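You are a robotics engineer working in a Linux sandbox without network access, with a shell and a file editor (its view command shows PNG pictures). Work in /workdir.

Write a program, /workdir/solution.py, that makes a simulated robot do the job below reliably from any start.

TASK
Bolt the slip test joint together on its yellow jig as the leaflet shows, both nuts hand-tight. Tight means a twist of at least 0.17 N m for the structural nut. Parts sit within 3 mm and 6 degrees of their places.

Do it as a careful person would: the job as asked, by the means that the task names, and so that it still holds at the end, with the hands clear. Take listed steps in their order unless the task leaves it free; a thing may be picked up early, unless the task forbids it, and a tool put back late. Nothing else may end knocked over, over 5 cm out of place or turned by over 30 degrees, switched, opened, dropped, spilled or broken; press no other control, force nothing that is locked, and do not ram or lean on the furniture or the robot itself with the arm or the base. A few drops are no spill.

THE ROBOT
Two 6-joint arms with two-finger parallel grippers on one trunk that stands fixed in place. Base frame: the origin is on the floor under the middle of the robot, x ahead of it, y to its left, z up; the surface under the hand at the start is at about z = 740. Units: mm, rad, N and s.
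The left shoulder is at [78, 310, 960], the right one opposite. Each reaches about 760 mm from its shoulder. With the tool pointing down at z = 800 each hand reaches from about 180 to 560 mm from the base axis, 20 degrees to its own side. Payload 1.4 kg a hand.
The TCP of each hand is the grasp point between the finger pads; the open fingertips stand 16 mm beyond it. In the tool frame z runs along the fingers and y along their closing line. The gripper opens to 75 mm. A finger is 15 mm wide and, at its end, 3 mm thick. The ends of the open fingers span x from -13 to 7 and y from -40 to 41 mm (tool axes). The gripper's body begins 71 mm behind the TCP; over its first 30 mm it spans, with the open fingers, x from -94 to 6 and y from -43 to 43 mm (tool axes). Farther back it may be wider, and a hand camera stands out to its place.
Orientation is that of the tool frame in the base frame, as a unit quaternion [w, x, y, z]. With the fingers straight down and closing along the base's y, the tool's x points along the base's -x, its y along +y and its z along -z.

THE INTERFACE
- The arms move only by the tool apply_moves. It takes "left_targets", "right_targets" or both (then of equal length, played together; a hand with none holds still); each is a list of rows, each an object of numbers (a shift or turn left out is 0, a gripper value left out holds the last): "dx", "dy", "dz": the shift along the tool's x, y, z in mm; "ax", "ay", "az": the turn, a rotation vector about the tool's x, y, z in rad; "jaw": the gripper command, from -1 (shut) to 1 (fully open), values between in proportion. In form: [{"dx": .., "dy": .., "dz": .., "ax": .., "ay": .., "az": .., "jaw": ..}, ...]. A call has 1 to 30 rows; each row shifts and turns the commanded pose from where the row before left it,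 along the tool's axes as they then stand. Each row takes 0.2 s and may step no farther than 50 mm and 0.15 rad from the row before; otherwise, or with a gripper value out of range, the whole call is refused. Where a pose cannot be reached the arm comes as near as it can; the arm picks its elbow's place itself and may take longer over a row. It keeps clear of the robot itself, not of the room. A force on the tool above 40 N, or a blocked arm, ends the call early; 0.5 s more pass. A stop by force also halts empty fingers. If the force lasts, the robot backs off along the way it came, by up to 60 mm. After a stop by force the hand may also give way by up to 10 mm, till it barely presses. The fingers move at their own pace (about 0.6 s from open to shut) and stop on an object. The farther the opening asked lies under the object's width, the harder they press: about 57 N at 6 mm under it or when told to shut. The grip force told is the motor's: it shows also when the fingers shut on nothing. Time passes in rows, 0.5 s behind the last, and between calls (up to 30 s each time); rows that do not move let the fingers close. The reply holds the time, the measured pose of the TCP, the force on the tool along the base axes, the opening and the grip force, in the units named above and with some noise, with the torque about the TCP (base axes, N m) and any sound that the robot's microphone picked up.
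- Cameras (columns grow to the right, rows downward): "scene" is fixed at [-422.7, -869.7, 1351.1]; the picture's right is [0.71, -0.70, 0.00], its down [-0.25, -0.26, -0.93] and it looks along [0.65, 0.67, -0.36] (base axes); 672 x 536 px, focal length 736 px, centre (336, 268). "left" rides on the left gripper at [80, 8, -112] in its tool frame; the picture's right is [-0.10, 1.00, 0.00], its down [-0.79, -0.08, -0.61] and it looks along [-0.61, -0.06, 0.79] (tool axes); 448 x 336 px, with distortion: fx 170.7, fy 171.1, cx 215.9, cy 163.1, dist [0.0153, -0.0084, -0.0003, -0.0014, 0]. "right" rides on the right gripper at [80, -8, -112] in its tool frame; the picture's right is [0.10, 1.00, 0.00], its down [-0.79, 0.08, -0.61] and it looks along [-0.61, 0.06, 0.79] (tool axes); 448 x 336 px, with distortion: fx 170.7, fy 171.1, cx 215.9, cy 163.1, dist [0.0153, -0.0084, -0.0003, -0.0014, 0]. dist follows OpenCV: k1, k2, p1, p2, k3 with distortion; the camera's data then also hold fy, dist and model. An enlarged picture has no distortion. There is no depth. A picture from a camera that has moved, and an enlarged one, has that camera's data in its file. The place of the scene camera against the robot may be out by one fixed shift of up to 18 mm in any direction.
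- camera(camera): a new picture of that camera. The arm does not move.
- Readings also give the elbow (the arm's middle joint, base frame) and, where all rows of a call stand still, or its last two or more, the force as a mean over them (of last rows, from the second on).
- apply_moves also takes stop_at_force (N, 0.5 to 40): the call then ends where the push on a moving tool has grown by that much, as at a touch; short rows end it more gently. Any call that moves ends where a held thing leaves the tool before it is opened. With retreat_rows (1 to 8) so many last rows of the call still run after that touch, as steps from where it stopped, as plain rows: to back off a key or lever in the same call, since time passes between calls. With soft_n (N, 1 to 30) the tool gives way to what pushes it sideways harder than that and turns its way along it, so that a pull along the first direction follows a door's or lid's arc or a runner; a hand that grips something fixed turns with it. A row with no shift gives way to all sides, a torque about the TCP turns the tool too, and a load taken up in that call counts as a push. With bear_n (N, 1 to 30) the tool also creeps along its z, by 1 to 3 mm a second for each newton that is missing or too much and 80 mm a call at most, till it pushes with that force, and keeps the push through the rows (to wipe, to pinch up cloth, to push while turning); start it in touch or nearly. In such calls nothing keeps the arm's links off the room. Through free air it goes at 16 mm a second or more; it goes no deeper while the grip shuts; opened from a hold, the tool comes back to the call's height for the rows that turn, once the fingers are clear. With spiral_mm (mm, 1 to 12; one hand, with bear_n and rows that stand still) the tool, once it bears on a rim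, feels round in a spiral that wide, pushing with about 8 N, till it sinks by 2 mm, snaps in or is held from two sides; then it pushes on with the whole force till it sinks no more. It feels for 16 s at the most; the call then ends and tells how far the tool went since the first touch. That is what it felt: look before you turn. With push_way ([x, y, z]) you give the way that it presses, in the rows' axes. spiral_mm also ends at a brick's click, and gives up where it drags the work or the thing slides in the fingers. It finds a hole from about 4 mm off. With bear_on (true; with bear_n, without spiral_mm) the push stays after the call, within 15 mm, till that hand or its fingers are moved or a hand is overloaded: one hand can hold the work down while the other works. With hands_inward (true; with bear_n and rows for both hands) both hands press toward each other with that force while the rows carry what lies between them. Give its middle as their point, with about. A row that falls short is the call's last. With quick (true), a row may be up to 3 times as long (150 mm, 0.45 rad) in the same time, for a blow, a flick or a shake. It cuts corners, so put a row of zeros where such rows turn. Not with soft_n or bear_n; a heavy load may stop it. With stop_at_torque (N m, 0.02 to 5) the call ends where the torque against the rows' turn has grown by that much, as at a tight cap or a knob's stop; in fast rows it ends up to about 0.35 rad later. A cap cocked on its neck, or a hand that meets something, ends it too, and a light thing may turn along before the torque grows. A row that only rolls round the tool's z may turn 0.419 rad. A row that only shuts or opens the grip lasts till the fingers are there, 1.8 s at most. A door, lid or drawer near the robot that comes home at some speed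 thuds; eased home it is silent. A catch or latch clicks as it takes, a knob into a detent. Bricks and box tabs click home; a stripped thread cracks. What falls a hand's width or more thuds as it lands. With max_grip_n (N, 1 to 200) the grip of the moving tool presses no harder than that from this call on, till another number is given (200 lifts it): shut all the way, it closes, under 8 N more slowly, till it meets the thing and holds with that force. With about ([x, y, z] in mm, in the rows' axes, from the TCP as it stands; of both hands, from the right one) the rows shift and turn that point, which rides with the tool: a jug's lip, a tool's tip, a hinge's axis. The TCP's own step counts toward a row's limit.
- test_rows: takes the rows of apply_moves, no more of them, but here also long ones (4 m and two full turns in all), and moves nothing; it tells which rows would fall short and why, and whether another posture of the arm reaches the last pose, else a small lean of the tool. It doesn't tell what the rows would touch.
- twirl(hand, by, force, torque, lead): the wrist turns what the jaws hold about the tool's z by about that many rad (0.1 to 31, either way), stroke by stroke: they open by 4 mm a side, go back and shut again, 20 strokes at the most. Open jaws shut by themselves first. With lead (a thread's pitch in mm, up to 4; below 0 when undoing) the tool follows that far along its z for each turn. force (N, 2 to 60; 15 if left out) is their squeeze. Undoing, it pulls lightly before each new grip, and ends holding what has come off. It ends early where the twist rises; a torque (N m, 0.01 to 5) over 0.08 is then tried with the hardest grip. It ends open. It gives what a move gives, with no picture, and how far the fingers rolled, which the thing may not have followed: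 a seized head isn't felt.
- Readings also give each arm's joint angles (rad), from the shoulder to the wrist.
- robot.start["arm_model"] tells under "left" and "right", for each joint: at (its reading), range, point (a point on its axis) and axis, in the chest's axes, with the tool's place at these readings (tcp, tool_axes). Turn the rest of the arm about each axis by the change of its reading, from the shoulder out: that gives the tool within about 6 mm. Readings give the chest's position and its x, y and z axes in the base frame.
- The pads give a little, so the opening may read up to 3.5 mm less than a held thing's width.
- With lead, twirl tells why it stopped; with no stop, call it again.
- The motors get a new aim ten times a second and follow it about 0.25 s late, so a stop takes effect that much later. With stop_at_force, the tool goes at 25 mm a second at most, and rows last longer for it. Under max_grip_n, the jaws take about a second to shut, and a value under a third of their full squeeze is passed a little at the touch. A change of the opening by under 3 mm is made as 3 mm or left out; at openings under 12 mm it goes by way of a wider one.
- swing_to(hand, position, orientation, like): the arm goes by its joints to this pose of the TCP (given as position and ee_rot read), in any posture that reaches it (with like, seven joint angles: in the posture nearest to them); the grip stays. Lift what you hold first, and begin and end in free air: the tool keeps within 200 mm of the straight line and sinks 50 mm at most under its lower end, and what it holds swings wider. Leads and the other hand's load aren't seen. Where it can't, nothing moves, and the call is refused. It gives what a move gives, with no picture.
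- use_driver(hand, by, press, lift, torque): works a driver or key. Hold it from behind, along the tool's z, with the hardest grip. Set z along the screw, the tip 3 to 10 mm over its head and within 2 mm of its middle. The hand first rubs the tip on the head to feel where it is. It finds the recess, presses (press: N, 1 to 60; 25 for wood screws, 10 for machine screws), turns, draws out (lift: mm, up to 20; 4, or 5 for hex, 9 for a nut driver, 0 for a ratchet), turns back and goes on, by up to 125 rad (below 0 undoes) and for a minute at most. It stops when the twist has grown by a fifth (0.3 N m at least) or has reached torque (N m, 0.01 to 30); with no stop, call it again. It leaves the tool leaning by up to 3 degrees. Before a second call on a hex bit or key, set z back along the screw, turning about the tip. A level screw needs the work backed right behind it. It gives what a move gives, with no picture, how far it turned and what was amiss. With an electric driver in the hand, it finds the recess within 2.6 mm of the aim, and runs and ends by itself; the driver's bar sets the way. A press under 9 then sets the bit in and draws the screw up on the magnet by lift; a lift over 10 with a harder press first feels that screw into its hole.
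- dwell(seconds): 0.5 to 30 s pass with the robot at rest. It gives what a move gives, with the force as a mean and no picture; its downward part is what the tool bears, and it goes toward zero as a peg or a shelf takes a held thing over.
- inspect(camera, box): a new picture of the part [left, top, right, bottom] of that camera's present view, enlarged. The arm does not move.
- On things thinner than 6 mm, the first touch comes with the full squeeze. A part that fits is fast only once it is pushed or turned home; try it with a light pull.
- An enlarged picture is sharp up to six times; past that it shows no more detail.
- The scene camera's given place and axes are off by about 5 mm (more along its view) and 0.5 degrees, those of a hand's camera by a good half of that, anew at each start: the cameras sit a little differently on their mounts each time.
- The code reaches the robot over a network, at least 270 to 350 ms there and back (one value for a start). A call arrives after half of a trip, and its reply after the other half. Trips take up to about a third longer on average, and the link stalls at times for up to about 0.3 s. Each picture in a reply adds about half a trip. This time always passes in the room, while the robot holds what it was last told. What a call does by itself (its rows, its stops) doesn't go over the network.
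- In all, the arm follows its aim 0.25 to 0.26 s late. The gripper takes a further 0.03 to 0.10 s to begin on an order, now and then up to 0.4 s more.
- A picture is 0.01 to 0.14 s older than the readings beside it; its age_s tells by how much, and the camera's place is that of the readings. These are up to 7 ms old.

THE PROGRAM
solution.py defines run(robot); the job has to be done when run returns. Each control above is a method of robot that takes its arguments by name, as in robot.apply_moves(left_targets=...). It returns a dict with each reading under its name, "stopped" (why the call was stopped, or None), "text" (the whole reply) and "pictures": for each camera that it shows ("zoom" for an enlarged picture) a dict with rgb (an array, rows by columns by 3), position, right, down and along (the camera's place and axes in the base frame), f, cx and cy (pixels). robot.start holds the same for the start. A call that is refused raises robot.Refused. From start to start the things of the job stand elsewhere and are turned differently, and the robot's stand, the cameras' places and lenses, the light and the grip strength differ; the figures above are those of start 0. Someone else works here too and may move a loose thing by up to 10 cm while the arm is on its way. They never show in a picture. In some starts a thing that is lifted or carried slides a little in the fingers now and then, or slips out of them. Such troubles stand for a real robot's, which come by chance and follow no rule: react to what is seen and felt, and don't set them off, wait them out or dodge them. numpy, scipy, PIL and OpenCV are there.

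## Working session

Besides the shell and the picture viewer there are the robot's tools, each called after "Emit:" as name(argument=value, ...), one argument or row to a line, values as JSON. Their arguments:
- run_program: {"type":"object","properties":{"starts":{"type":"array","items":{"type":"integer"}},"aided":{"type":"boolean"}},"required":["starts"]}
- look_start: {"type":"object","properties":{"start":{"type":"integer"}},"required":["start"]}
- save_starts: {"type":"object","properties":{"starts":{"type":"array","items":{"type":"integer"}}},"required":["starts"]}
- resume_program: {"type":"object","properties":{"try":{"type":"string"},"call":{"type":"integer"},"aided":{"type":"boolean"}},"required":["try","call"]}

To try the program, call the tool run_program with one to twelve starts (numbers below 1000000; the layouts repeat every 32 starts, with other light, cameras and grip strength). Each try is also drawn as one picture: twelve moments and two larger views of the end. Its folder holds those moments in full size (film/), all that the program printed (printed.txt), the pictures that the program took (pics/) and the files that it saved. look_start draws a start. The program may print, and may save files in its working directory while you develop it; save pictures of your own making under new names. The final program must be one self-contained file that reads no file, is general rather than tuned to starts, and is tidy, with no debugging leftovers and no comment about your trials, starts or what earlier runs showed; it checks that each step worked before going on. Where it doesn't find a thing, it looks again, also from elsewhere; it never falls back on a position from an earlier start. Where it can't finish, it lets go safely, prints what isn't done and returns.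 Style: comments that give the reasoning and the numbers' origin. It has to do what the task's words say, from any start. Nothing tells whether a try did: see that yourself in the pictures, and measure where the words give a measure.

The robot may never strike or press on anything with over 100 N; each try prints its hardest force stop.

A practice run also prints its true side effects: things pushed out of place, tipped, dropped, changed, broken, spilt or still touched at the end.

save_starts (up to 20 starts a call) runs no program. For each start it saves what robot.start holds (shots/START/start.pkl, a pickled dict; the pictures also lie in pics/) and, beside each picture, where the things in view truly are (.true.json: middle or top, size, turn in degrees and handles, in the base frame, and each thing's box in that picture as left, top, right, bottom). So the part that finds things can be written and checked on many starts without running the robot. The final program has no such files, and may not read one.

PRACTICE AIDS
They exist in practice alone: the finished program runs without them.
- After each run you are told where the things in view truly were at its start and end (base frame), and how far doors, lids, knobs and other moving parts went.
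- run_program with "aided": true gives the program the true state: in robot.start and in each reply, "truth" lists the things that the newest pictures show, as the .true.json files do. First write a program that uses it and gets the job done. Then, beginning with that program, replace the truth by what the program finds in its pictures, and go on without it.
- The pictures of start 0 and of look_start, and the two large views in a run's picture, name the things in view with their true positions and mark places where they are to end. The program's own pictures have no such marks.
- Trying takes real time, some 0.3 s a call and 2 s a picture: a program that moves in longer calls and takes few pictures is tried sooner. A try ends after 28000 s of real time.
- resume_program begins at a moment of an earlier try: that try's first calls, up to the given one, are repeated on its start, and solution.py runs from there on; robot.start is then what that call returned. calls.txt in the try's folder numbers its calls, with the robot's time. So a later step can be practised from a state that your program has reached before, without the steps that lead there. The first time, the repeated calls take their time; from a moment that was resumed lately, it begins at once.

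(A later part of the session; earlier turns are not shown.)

Emit:
run_program(
  starts=[1008,1009,1010,1011,1012,1013,1014,1015],
)

```text
start 1008: the program ran to its end; ended at 1334 s after 426 calls; force stops 0; side effects: none; picture: runs/021_start1008/film.png
truly, at the start (base frame, mm): cover plate middle [431.0, 276.0, 761.0], turned -90.0 degrees; cover plate middle [511.0, 276.0, 761.0], turned -90.0 degrees; pull plate middle [591.0, 275.0, 763.0], turned 90.0 degrees; pull plate middle [671.0, 275.0, 763.0], turned -90.0 degrees; structural bolt middle [793.0, -226.0, 768.0], turned 104.0 degrees; hardened washer middle [470.0, -185.0, 760.0], turned -90.0 degrees; hardened washer middle [540.0, -185.0, 760.0], turned -90.0 degrees; structural bolt middle [410.0, -283.0, 768.0], turned -23.0 degrees; hardened washer middle [470.0, -255.0, 760.0], turned -90.0 degrees; hardened washer middle [540.0, -255.0, 760.0], turned -90.0 degrees; structural nut middle [490.0, -325.0, 754.0], turned -90.0 degrees; structural nut middle [580.0, -325.0, 754.0], turned -90.0 degrees; plate board middle [551.0, 276.0, 749.0], turned -90.0 degrees; slip joint jig middle [550.0, 0.0, 762.0], turned -90.0 degrees; blue t-shirt middle [611.0, -484.0, 790.0], its own corners (two of the hem, then the upper outer ends) [[653.0, -388.0, 746.0], [635.0, -418.0, 745.0], [571.0, -387.0, 774.0], [585.0, -389.0, 748.0]], the middle of its top edge [590.0, -540.0, 825.0], 12% lying open; laundry tub middle [605.0, -488.0, 780.0], turned -90.0 degrees
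truly, at the end (base frame, mm): cover plate middle [431.0, 276.0, 761.0], turned -90.0 degrees; cover plate middle [511.0, 276.0, 761.0], turned -90.0 degrees; pull plate middle [591.0, 275.0, 763.0], turned 90.0 degrees; pull plate middle [671.0, 275.0, 763.0], turned -90.0 degrees; structural bolt middle [793.0, -226.0, 768.0], turned 104.0 degrees; hardened washer middle [470.0, -185.0, 760.0], turned -90.0 degrees; hardened washer middle [540.0, -185.0, 760.0], turned -90.0 degrees; structural bolt middle [550.0, 30.0, 784.0], turned -28.0 degrees; hardened washer middle [470.0, -255.0, 760.0], turned -90.0 degrees; hardened washer middle [540.0, -255.0, 760.0], turned -90.0 degrees; structural nut middle [490.0, -325.0, 754.0], turned -90.0 degrees; structural nut middle [580.0, -325.0, 754.0], turned -90.0 degrees; yellow duster middle [503.0, 535.0, 756.0], its own corners [[500.0, 508.0, 740.0], [565.0, 472.0, 757.0], [562.0, 596.0, 711.0], [425.0, 555.0, 741.0]], 24% lying open; blue t-shirt middle [611.0, -484.0, 790.0], its own corners (two of the hem, then the upper outer ends) [[653.0, -388.0, 746.0], [635.0, -418.0, 745.0], [571.0, -387.0, 774.0], [585.0, -389.0, 748.0]], the middle of its top edge [590.0, -540.0, 825.0], 12% lying open; laundry tub middle [605.0, -488.0, 780.0], turned -90.0 degrees; plate board middle [551.0, 276.0, 749.0], turned -90.0 degrees
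Stopped: no bolt is to be seen. Not done: bolt, washer, washer, cover plate, pull plate, pull plate, cover plate, washer, washer, nut, nut

start 1009: the program ran to its end; ended at 1258 s after 653 calls; force stops 0; side effects: none; picture: runs/021_start1009/film.png
truly, at the start (base frame, mm): cover plate middle [434.0, 317.0, 761.0], turned -86.0 degrees; cover plate middle [514.0, 322.0, 761.0], turned -86.0 degrees; pull plate middle [593.0, 328.0, 763.0], turned 94.0 degrees; pull plate middle [673.0, 333.0, 763.0], turned -86.0 degrees; structural bolt middle [666.0, -31.0, 768.0], turned 37.0 degrees; hardened washer middle [465.0, -135.0, 760.0], turned -93.0 degrees; hardened washer middle [535.0, -139.0, 760.0], turned -93.0 degrees; structural bolt middle [704.0, -194.0, 768.0], turned -97.0 degrees; hardened washer middle [461.0, -205.0, 760.0], turned -93.0 degrees; hardened washer middle [531.0, -209.0, 760.0], turned -93.0 degrees; structural nut middle [521.0, -272.0, 754.0], turned -114.0 degrees; structural nut middle [567.0, -281.0, 754.0], turned -93.0 degrees; plate board middle [554.0, 325.0, 749.0], turned -86.0 degrees; slip joint jig middle [550.0, 50.0, 762.0], turned -90.0 degrees; blue t-shirt middle [611.0, -434.0, 790.0], its own corners (two of the hem, then the upper outer ends) [[653.0, -338.0, 746.0], [635.0, -368.0, 745.0], [571.0, -337.0, 774.0], [585.0, -339.0, 748.0]], the middle of its top edge [590.0, -490.0, 825.0], 12% lying open; laundry tub middle [605.0, -438.0, 780.0], turned -90.0 degrees
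truly, at the end (base frame, mm): cover plate middle [551.0, 50.0, 789.0], turned -90.0 degrees; cover plate middle [551.0, 50.0, 773.0], turned -90.0 degrees; pull plate middle [551.0, 112.0, 781.0], turned 90.0 degrees; pull plate middle [550.0, -11.0, 781.0], turned -90.0 degrees; structural bolt middle [550.0, 20.0, 784.0], turned 25.0 degrees; hardened washer middle [550.0, 80.0, 794.0], turned -94.0 degrees; structural bolt middle [550.0, 80.0, 784.0], turned -94.0 degrees; hardened washer middle [550.0, 20.0, 794.0], turned -127.0 degrees; structural nut middle [550.0, 20.0, 803.0], turned -58.0 degrees; structural nut middle [550.0, 80.0, 803.0], turned -44.0 degrees; yellow duster middle [503.0, 585.0, 756.0], its own corners [[500.0, 558.0, 740.0], [565.0, 522.0, 757.0], [562.0, 646.0, 711.0], [425.0, 605.0, 741.0]], 24% lying open; blue t-shirt middle [611.0, -434.0, 790.0], its own corners (two of the hem, then the upper outer ends) [[653.0, -338.0, 746.0], [635.0, -368.0, 745.0], [571.0, -337.0, 774.0], [585.0, -339.0, 748.0]], the middle of its top edge [590.0, -490.0, 825.0], 12% lying open; plate board middle [553.0, 325.0, 749.0], turned -86.0 degrees; laundry tub middle [605.0, -438.0, 780.0], turned -90.0 degrees; bolt board middle [551.0, -210.0, 750.0], turned -93.0 degrees

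start 1010: the program ran to its end; ended at 1299 s after 679 calls; force stops 0; side effects: none; picture: runs/021_start1010/film.png
truly, at the start (base frame, mm): cover plate middle [431.0, 273.0, 761.0], turned -94.0 degrees; cover plate middle [511.0, 268.0, 761.0], turned -94.0 degrees; pull plate middle [591.0, 262.0, 763.0], turned 86.0 degrees; pull plate middle [670.0, 257.0, 763.0], turned -94.0 degrees; structural bolt middle [665.0, -92.0, 768.0], turned -40.0 degrees; hardened washer middle [470.0, -185.0, 760.0], turned -90.0 degrees; hardened washer middle [540.0, -185.0, 760.0], turned -90.0 degrees; structural bolt middle [373.0, -283.0, 768.0], turned 127.0 degrees; hardened washer middle [470.0, -255.0, 760.0], turned -90.0 degrees; hardened washer middle [540.0, -255.0, 760.0], turned -90.0 degrees; structural nut middle [528.0, -311.0, 754.0], turned -77.0 degrees; structural nut middle [580.0, -325.0, 754.0], turned -90.0 degrees; plate board middle [551.0, 265.0, 749.0], turned -94.0 degrees; slip joint jig middle [550.0, 0.0, 762.0], turned -90.0 degrees; blue t-shirt middle [611.0, -484.0, 790.0], its own corners (two of the hem, then the upper outer ends) [[653.0, -388.0, 746.0], [635.0, -418.0, 745.0], [571.0, -387.0, 774.0], [585.0, -389.0, 748.0]], the middle of its top edge [590.0, -540.0, 825.0], 12% lying open; laundry tub middle [605.0, -488.0, 780.0], turned -90.0 degrees
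truly, at the end (base frame, mm): cover plate middle [550.0, 1.0, 789.0], turned 90.0 degrees; cover plate middle [550.0, 1.0, 773.0], turned 90.0 degrees; pull plate middle [550.0, 63.0, 781.0], turned 90.0 degrees; pull plate middle [550.0, -63.0, 781.0], turned -90.0 degrees; structural bolt middle [550.0, -30.0, 784.0], turned -35.0 degrees; hardened washer middle [550.0, 30.0, 794.0], turned -39.0 degrees; structural bolt middle [550.0, 30.0, 784.0], turned 86.0 degrees; hardened washer middle [550.0, -30.0, 794.0], turned -21.0 degrees; structural nut middle [550.0, -30.0, 803.0], turned -62.0 degrees; structural nut middle [550.0, 30.0, 803.0], turned -45.0 degrees; yellow duster middle [503.0, 535.0, 756.0], its own corners [[500.0, 508.0, 740.0], [565.0, 472.0, 757.0], [562.0, 596.0, 711.0], [425.0, 555.0, 741.0]], 24% lying open; blue t-shirt middle [611.0, -484.0, 790.0], its own corners (two of the hem, then the upper outer ends) [[653.0, -388.0, 746.0], [635.0, -418.0, 745.0], [571.0, -387.0, 774.0], [585.0, -389.0, 748.0]], the middle of its top edge [590.0, -540.0, 825.0], 12% lying open; laundry tub middle [605.0, -488.0, 780.0], turned -90.0 degrees; plate board middle [551.0, 265.0, 749.0], turned -94.0 degrees; bolt board middle [560.0, -255.0, 750.0], turned -90.0 degrees

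start 1011: the program ran to its end; ended at 1994 s after 818 calls; force stops 0; side effects: none; picture: runs/021_start1011/film.png
truly, at the start (base frame, mm): cover plate middle [431.0, 266.0, 761.0], turned -93.0 degrees; cover plate middle [511.0, 261.0, 761.0], turned -93.0 degrees; pull plate middle [591.0, 256.0, 763.0], turned 87.0 degrees; pull plate middle [671.0, 251.0, 763.0], turned -93.0 degrees; structural bolt middle [638.0, -93.0, 768.0], turned -169.0 degrees; hardened washer middle [470.0, -184.0, 760.0], turned -90.0 degrees; hardened washer middle [540.0, -184.0, 760.0], turned -90.0 degrees; structural bolt middle [660.0, -270.0, 776.0], turned -105.0 degrees; hardened washer middle [469.0, -254.0, 760.0], turned -90.0 degrees; hardened washer middle [539.0, -254.0, 760.0], turned -90.0 degrees; structural nut middle [514.0, -330.0, 754.0], turned -56.0 degrees; structural nut middle [566.0, -326.0, 754.0], turned 135.0 degrees; yellow duster middle [503.0, 535.0, 756.0], its own corners [[500.0, 508.0, 740.0], [565.0, 472.0, 757.0], [562.0, 596.0, 711.0], [425.0, 555.0, 741.0]], 24% lying open; blue t-shirt middle [611.0, -484.0, 790.0], its own corners (two of the hem, then the upper outer ends) [[653.0, -388.0, 746.0], [635.0, -418.0, 745.0], [571.0, -387.0, 774.0], [585.0, -389.0, 748.0]], the middle of its top edge [590.0, -540.0, 825.0], 12% lying open; laundry tub middle [605.0, -488.0, 780.0], turned -90.0 degrees; bolt board middle [559.0, -254.0, 750.0], turned -90.0 degrees
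truly, at the end (base frame, mm): cover plate middle [550.0, -1.0, 773.0], turned -90.0 degrees; cover plate middle [487.0, -4.0, 753.0], turned -90.0 degrees; pull plate middle [550.0, 63.0, 781.0], turned 90.0 degrees; pull plate middle [550.0, -62.0, 781.0], turned -90.0 degrees; structural bolt middle [550.0, -30.0, 784.0], turned -150.0 degrees; hardened washer middle [470.0, -184.0, 760.0], turned -90.0 degrees; structural bolt middle [550.0, 30.0, 784.0], turned -89.0 degrees; hardened washer middle [469.0, -254.0, 760.0], turned -90.0 degrees; structural nut middle [514.0, -330.0, 754.0], turned -56.0 degrees; structural nut middle [566.0, -326.0, 754.0], turned 135.0 degrees; yellow duster middle [503.0, 535.0, 756.0], its own corners [[500.0, 508.0, 740.0], [565.0, 472.0, 757.0], [562.0, 596.0, 711.0], [425.0, 555.0, 741.0]], 24% lying open; blue t-shirt middle [611.0, -484.0, 790.0], its own corners (two of the hem, then the upper outer ends) [[653.0, -388.0, 746.0], [635.0, -418.0, 745.0], [571.0, -387.0, 774.0], [585.0, -389.0, 748.0]], the middle of its top edge [590.0, -540.0, 825.0], 12% lying open; laundry tub middle [605.0, -488.0, 780.0], turned -90.0 degrees; plate board middle [551.0, 259.0, 749.0], turned -94.0 degrees; bolt board middle [559.0, -254.0, 750.0], turned -90.0 degrees
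Stopped: no cover plate is to be seen. Not done: cover plate, washer, washer, nut, nut

start 1012: the program ran to its end; ended at 1322 s after 664 calls; force stops 0; side effects: none; picture: runs/021_start1012/film.png
truly, at the start (base frame, mm): cover plate middle [430.0, 272.0, 761.0], turned -92.0 degrees; cover plate middle [510.0, 270.0, 761.0], turned -92.0 degrees; pull plate middle [590.0, 268.0, 763.0], turned 88.0 degrees; pull plate middle [670.0, 266.0, 763.0], turned -92.0 degrees; structural bolt middle [733.0, -263.0, 768.0], turned -159.0 degrees; hardened washer middle [470.0, -185.0, 760.0], turned -90.0 degrees; hardened washer middle [540.0, -185.0, 760.0], turned -90.0 degrees; structural bolt middle [655.0, -116.0, 768.0], turned -44.0 degrees; hardened washer middle [470.0, -255.0, 760.0], turned -90.0 degrees; hardened washer middle [540.0, -255.0, 760.0], turned -90.0 degrees; structural nut middle [527.0, -324.0, 754.0], turned 88.0 degrees; structural nut middle [580.0, -325.0, 754.0], turned -90.0 degrees; slip joint jig middle [550.0, 0.0, 762.0], turned -90.0 degrees; blue t-shirt middle [611.0, -484.0, 790.0], its own corners (two of the hem, then the upper outer ends) [[653.0, -388.0, 746.0], [635.0, -418.0, 745.0], [571.0, -387.0, 774.0], [585.0, -389.0, 748.0]], the middle of its top edge [590.0, -540.0, 825.0], 12% lying open; laundry tub middle [605.0, -488.0, 780.0], turned -90.0 degrees; plate board middle [550.0, 269.0, 749.0], turned -92.0 degrees
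truly, at the end (base frame, mm): cover plate middle [550.0, 1.0, 789.0], turned -90.0 degrees; cover plate middle [551.0, 1.0, 773.0], turned -90.0 degrees; pull plate middle [550.0, 63.0, 781.0], turned 90.0 degrees; pull plate middle [549.0, -61.0, 781.0], turned -90.0 degrees; structural bolt middle [550.0, -30.0, 784.0], turned -94.0 degrees; structural bolt middle [550.0, 30.0, 784.0], turned -34.0 degrees; hardened washer middle [549.0, -30.0, 794.0], turned -41.0 degrees; hardened washer middle [550.0, 30.0, 794.0], turned -83.0 degrees; structural nut middle [550.0, -30.0, 803.0], turned 124.0 degrees; structural nut middle [550.0, 30.0, 803.0], turned -57.0 degrees; blue t-shirt middle [611.0, -484.0, 790.0], its own corners (two of the hem, then the upper outer ends) [[653.0, -388.0, 746.0], [635.0, -418.0, 745.0], [571.0, -387.0, 774.0], [585.0, -389.0, 748.0]], the middle of its top edge [590.0, -540.0, 825.0], 12% lying open; laundry tub middle [605.0, -488.0, 780.0], turned -90.0 degrees; plate board middle [550.0, 269.0, 749.0], turned -92.0 degrees; bolt board middle [560.0, -255.0, 750.0], turned -90.0 degrees

start 1013: the program ran to its end; ended at 1251 s after 607 calls; force stops 0; side effects: none; picture: runs/021_start1013/film.png
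truly, at the start (base frame, mm): cover plate middle [438.0, 283.0, 761.0], turned -89.0 degrees; cover plate middle [518.0, 284.0, 761.0], turned -89.0 degrees; pull plate middle [598.0, 286.0, 763.0], turned 91.0 degrees; pull plate middle [678.0, 287.0, 763.0], turned -89.0 degrees; structural bolt middle [638.0, -82.0, 768.0], turned 148.0 degrees; hardened washer middle [470.0, -135.0, 760.0], turned -90.0 degrees; hardened washer middle [540.0, -135.0, 760.0], turned -90.0 degrees; structural bolt middle [365.0, -165.0, 768.0], turned 56.0 degrees; hardened washer middle [470.0, -205.0, 760.0], turned -90.0 degrees; hardened washer middle [540.0, -205.0, 760.0], turned -90.0 degrees; structural nut middle [490.0, -275.0, 754.0], turned -90.0 degrees; structural nut middle [580.0, -275.0, 754.0], turned -90.0 degrees; plate board middle [558.0, 285.0, 749.0], turned -89.0 degrees; slip joint jig middle [550.0, 50.0, 762.0], turned -90.0 degrees; blue t-shirt middle [611.0, -434.0, 790.0], its own corners (two of the hem, then the upper outer ends) [[653.0, -338.0, 746.0], [635.0, -368.0, 745.0], [571.0, -337.0, 774.0], [585.0, -339.0, 748.0]], the middle of its top edge [590.0, -490.0, 825.0], 12% lying open; laundry tub middle [605.0, -438.0, 780.0], turned -90.0 degrees
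truly, at the end (base frame, mm): cover plate middle [549.0, 51.0, 789.0], turned -90.0 degrees; cover plate middle [550.0, 51.0, 773.0], turned -91.0 degrees; pull plate middle [550.0, 112.0, 781.0], turned 90.0 degrees; pull plate middle [551.0, -12.0, 781.0], turned -90.0 degrees; structural bolt middle [550.0, 20.0, 784.0], turned 146.0 degrees; hardened washer middle [550.0, 80.0, 794.0], turned -90.0 degrees; structural bolt middle [550.0, 80.0, 784.0], turned 86.0 degrees; hardened washer middle [550.0, 20.0, 794.0], turned -131.0 degrees; structural nut middle [550.0, 20.0, 803.0], turned -59.0 degrees; structural nut middle [550.0, 80.0, 803.0], turned -41.0 degrees; yellow duster middle [503.0, 585.0, 756.0], its own corners [[500.0, 558.0, 740.0], [565.0, 522.0, 757.0], [562.0, 646.0, 711.0], [425.0, 605.0, 741.0]], 24% lying open; blue t-shirt middle [611.0, -434.0, 790.0], its own corners (two of the hem, then the upper outer ends) [[653.0, -338.0, 746.0], [635.0, -368.0, 745.0], [571.0, -337.0, 774.0], [585.0, -339.0, 748.0]], the middle of its top edge [590.0, -490.0, 825.0], 12% lying open; laundry tub middle [605.0, -438.0, 780.0], turned -90.0 degrees; plate board middle [558.0, 285.0, 749.0], turned -89.0 degrees

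start 1014: the program ran to its end; ended at 1258 s after 629 calls; force stops 0; side effects: none; picture: runs/021_start1014/film.png
truly, at the start (base frame, mm): cover plate middle [433.0, 310.0, 761.0], turned -90.0 degrees; cover plate middle [513.0, 310.0, 761.0], turned -90.0 degrees; pull plate middle [593.0, 311.0, 763.0], turned 90.0 degrees; pull plate middle [673.0, 311.0, 763.0], turned -90.0 degrees; structural bolt middle [747.0, -245.0, 768.0], turned 18.0 degrees; hardened washer middle [470.0, -135.0, 760.0], turned -90.0 degrees; hardened washer middle [540.0, -135.0, 760.0], turned -90.0 degrees; structural bolt middle [655.0, -277.0, 776.0], turned -167.0 degrees; hardened washer middle [470.0, -205.0, 760.0], turned -90.0 degrees; hardened washer middle [540.0, -205.0, 760.0], turned -90.0 degrees; structural nut middle [491.0, -284.0, 754.0], turned 134.0 degrees; structural nut middle [580.0, -275.0, 754.0], turned -90.0 degrees; yellow duster middle [503.0, 585.0, 756.0], its own corners [[500.0, 558.0, 740.0], [565.0, 522.0, 757.0], [562.0, 646.0, 711.0], [425.0, 605.0, 741.0]], 24% lying open; blue t-shirt middle [611.0, -434.0, 790.0], its own corners (two of the hem, then the upper outer ends) [[653.0, -338.0, 746.0], [635.0, -368.0, 745.0], [571.0, -337.0, 774.0], [585.0, -339.0, 748.0]], the middle of its top edge [590.0, -490.0, 825.0], 12% lying open; laundry tub middle [605.0, -438.0, 780.0], turned -90.0 degrees; plate board middle [553.0, 310.0, 749.0], turned -90.0 degrees
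truly, at the end (base frame, mm): cover plate middle [550.0, 51.0, 789.0], turned 90.0 degrees; cover plate middle [551.0, 50.0, 773.0], turned -91.0 degrees; pull plate middle [550.0, 113.0, 781.0], turned 90.0 degrees; pull plate middle [550.0, -11.0, 781.0], turned -90.0 degrees; structural bolt middle [550.0, 20.0, 784.0], turned 145.0 degrees; hardened washer middle [550.0, 81.0, 794.0], turned -93.0 degrees; structural bolt middle [550.0, 80.0, 784.0], turned -94.0 degrees; hardened washer middle [550.0, 20.0, 794.0], turned -39.0 degrees; structural nut middle [550.0, 20.0, 803.0], turned -118.0 degrees; structural nut middle [550.0, 80.0, 803.0], turned -48.0 degrees; blue t-shirt middle [611.0, -434.0, 790.0], its own corners (two of the hem, then the upper outer ends) [[653.0, -338.0, 746.0], [635.0, -368.0, 745.0], [571.0, -337.0, 774.0], [585.0, -339.0, 748.0]], the middle of its top edge [590.0, -490.0, 825.0], 12% lying open; plate board middle [552.0, 310.0, 749.0], turned -90.0 degrees; laundry tub middle [605.0, -438.0, 780.0], turned -90.0 degrees

start 1015: the program ran to its end; ended at 1276 s after 644 calls; force stops 0; side effects: none; picture: runs/021_start1015/film.png
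truly, at the start (base frame, mm): cover plate middle [428.0, 364.0, 761.0], turned -94.0 degrees; cover plate middle [507.0, 358.0, 761.0], turned -94.0 degrees; pull plate middle [587.0, 353.0, 763.0], turned 86.0 degrees; pull plate middle [667.0, 347.0, 763.0], turned -94.0 degrees; structural bolt middle [409.0, -127.0, 768.0], turned 149.0 degrees; hardened washer middle [470.0, -85.0, 760.0], turned -90.0 degrees; hardened washer middle [540.0, -85.0, 760.0], turned -90.0 degrees; structural bolt middle [634.0, -70.0, 776.0], turned -32.0 degrees; hardened washer middle [470.0, -155.0, 760.0], turned -90.0 degrees; hardened washer middle [540.0, -155.0, 760.0], turned -90.0 degrees; structural nut middle [500.0, -230.0, 754.0], turned -23.0 degrees; structural nut middle [580.0, -225.0, 754.0], turned -90.0 degrees; blue t-shirt middle [611.0, -384.0, 790.0], its own corners (two of the hem, then the upper outer ends) [[653.0, -288.0, 746.0], [635.0, -318.0, 745.0], [571.0, -287.0, 774.0], [585.0, -289.0, 748.0]], the middle of its top edge [590.0, -440.0, 825.0], 12% lying open; yellow duster middle [503.0, 635.0, 756.0], its own corners [[500.0, 608.0, 740.0], [565.0, 572.0, 757.0], [562.0, 696.0, 711.0], [425.0, 655.0, 741.0]], 24% lying open; laundry tub middle [605.0, -388.0, 780.0], turned -90.0 degrees; plate board middle [547.0, 355.0, 749.0], turned -94.0 degrees
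truly, at the end (base frame, mm): cover plate middle [551.0, 100.0, 773.0], turned 90.0 degrees; cover plate middle [550.0, 101.0, 789.0], turned 90.0 degrees; pull plate middle [550.0, 161.0, 781.0], turned 90.0 degrees; pull plate middle [550.0, 39.0, 781.0], turned -90.0 degrees; structural bolt middle [550.0, 130.0, 784.0], turned 146.0 degrees; hardened washer middle [550.0, 130.0, 794.0], turned -73.0 degrees; structural bolt middle [550.0, 70.0, 784.0], turned -34.0 degrees; hardened washer middle [550.0, 71.0, 794.0], turned 158.0 degrees; structural nut middle [550.0, 130.0, 803.0], turned 18.0 degrees; structural nut middle [550.0, 70.0, 803.0], turned -53.0 degrees; yellow duster middle [503.0, 635.0, 756.0], its own corners [[500.0, 608.0, 740.0], [565.0, 572.0, 757.0], [562.0, 696.0, 711.0], [425.0, 655.0, 741.0]], 24% lying open; plate board middle [547.0, 355.0, 749.0], turned -94.0 degrees; blue t-shirt middle [611.0, -384.0, 790.0], its own corners (two of the hem, then the upper outer ends) [[653.0, -288.0, 746.0], [635.0, -318.0, 745.0], [571.0, -287.0, 774.0], [585.0, -289.0, 748.0]], the middle of its top edge [590.0, -440.0, 825.0], 12% lying open; laundry tub middle [605.0, -388.0, 780.0], turned -90.0 degrees
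```

View /workdir/runs/021_start1008/film.png

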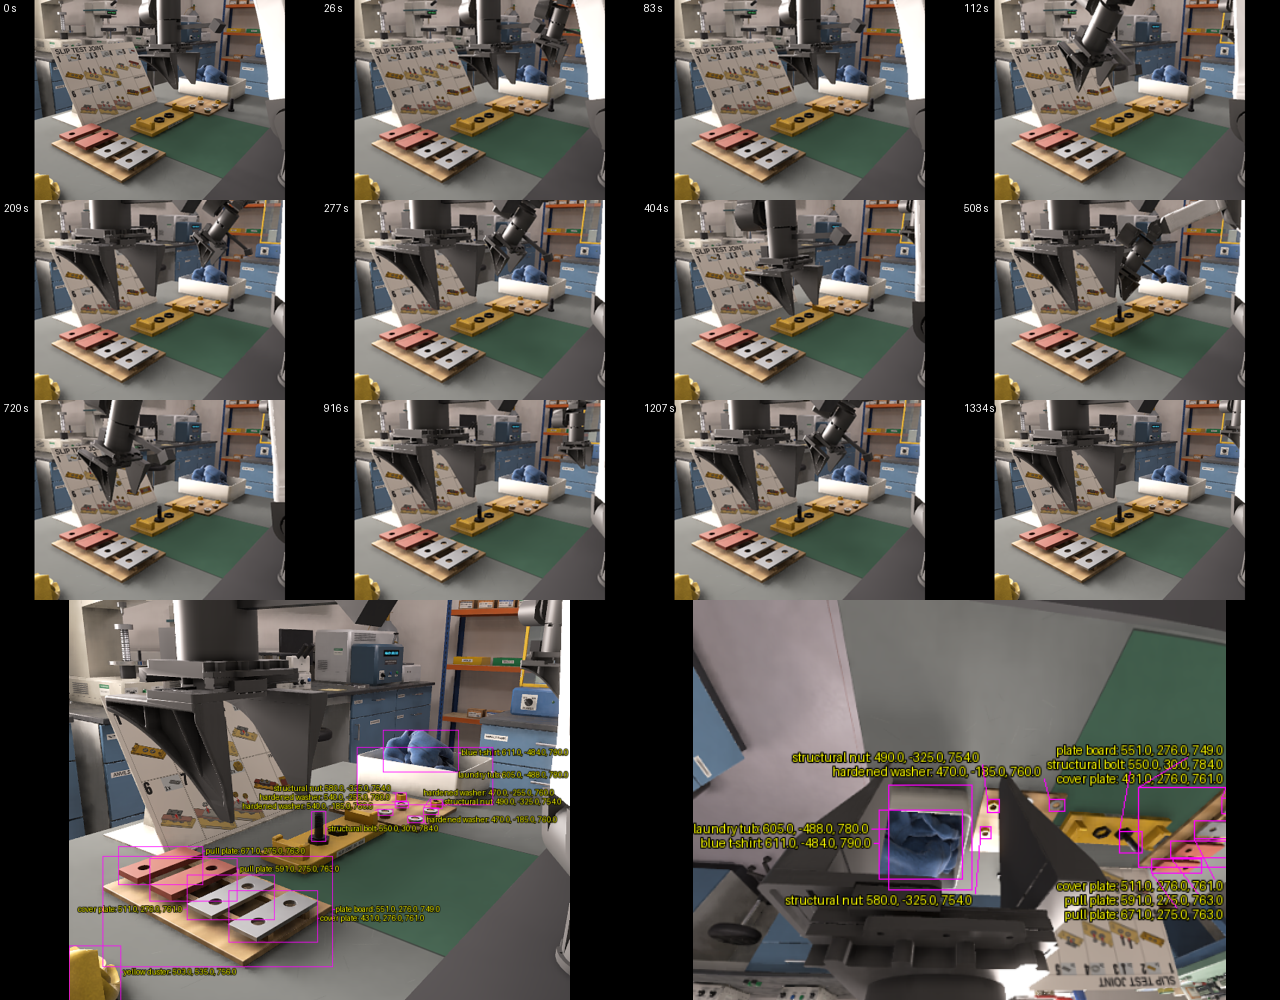

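View /workdir/runs/021_start1011/film.png

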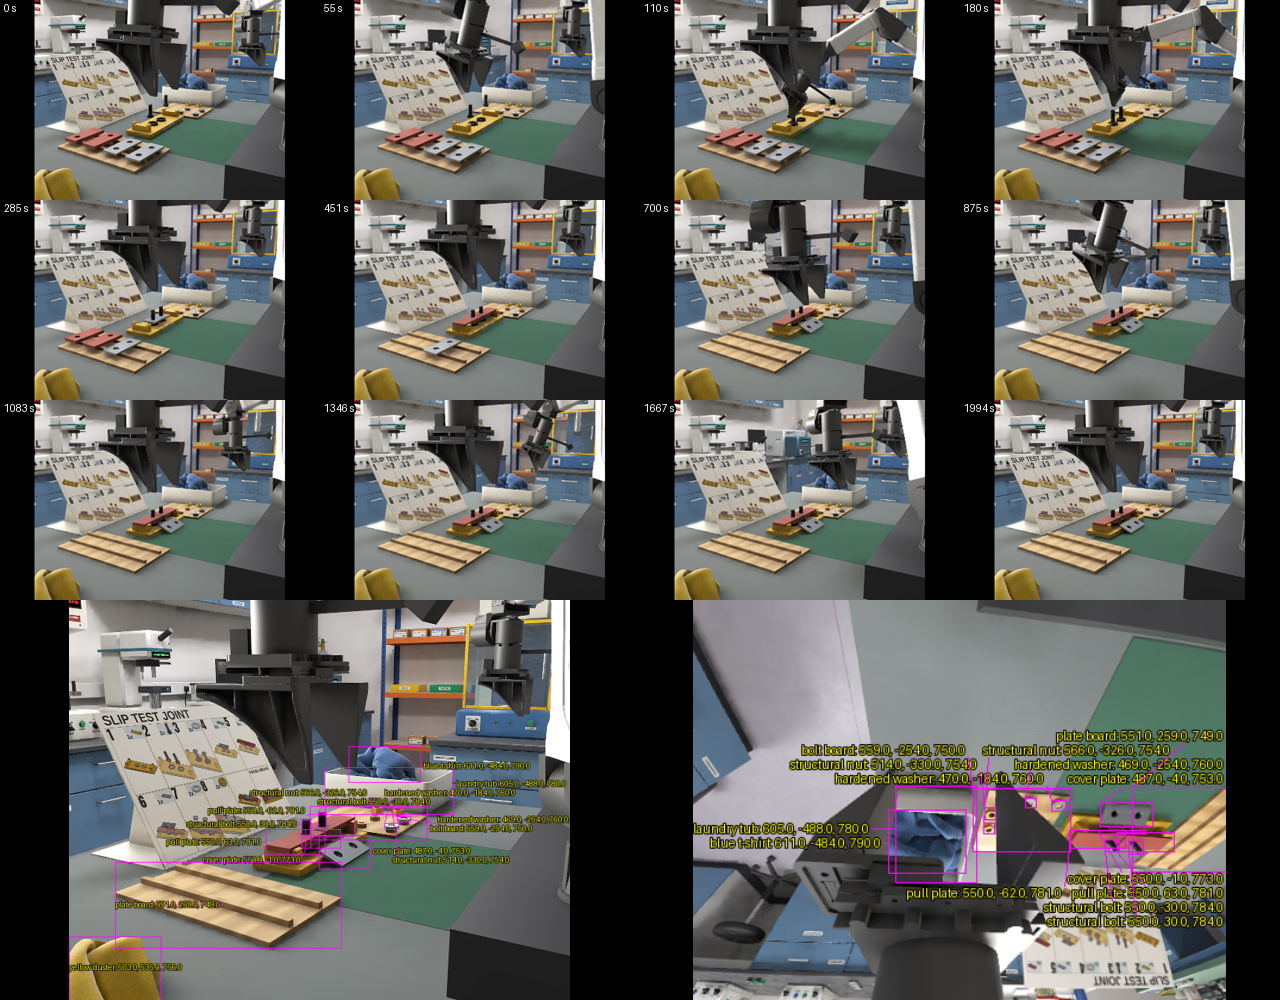

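```bash
cd /workdir && ls && wc -l src/*
```

```text
__pycache__
build.py
cal.py
dev.py
e1.py
ed.py
err.pkl
ev.sh
final_v7.py
fing.pkl
lib0.py
lint.py
m2.sh
meas.py
mock.py
mont.py
off.py
pics
rec.py
runs
shots
solution.py
src
src_v1
src_v2
src_v3
src_v4
src_v5
src_v6
src_v7
start0
t1.py
t10.py
t11.py
t12.py
t2.py
t20.py
t21.py
t22.py
t23.py
t24.py
t25.py
t26.py
t27.py
t28.py
t29.py
t3.py
t30.py
t31.py
t32.py
t33.py
t34.py
t35.py
t36.py
t37.py
t4.py
t40.py
t41.py
t42.py
t43.py
t44.py
t45.py
t46.py
t5.py
t50.py
t51.py
t52.py
t53.py
t6.py
t60.py
t61.py
t62.py
t63.py
t64.py
t65.py
t7.py
t70.py
t71.py
t72.py
t73.py
t74.py
t8.py
t9.py
tail_drop.py
tail_probe.py
tail_res.py
tail_survey.py
truth.py
v
x_survey.py
   256 src/a_geom.py
   129 src/b_parts.py
   239 src/c_vision.py
   101 src/d_kin.py
    79 src/e_belief.py
   273 src/f_arm.py
   318 src/g_scene.py
   261 src/h_plan.py
   313 src/i_work.py
   399 src/j_job.py
  2368 total
```

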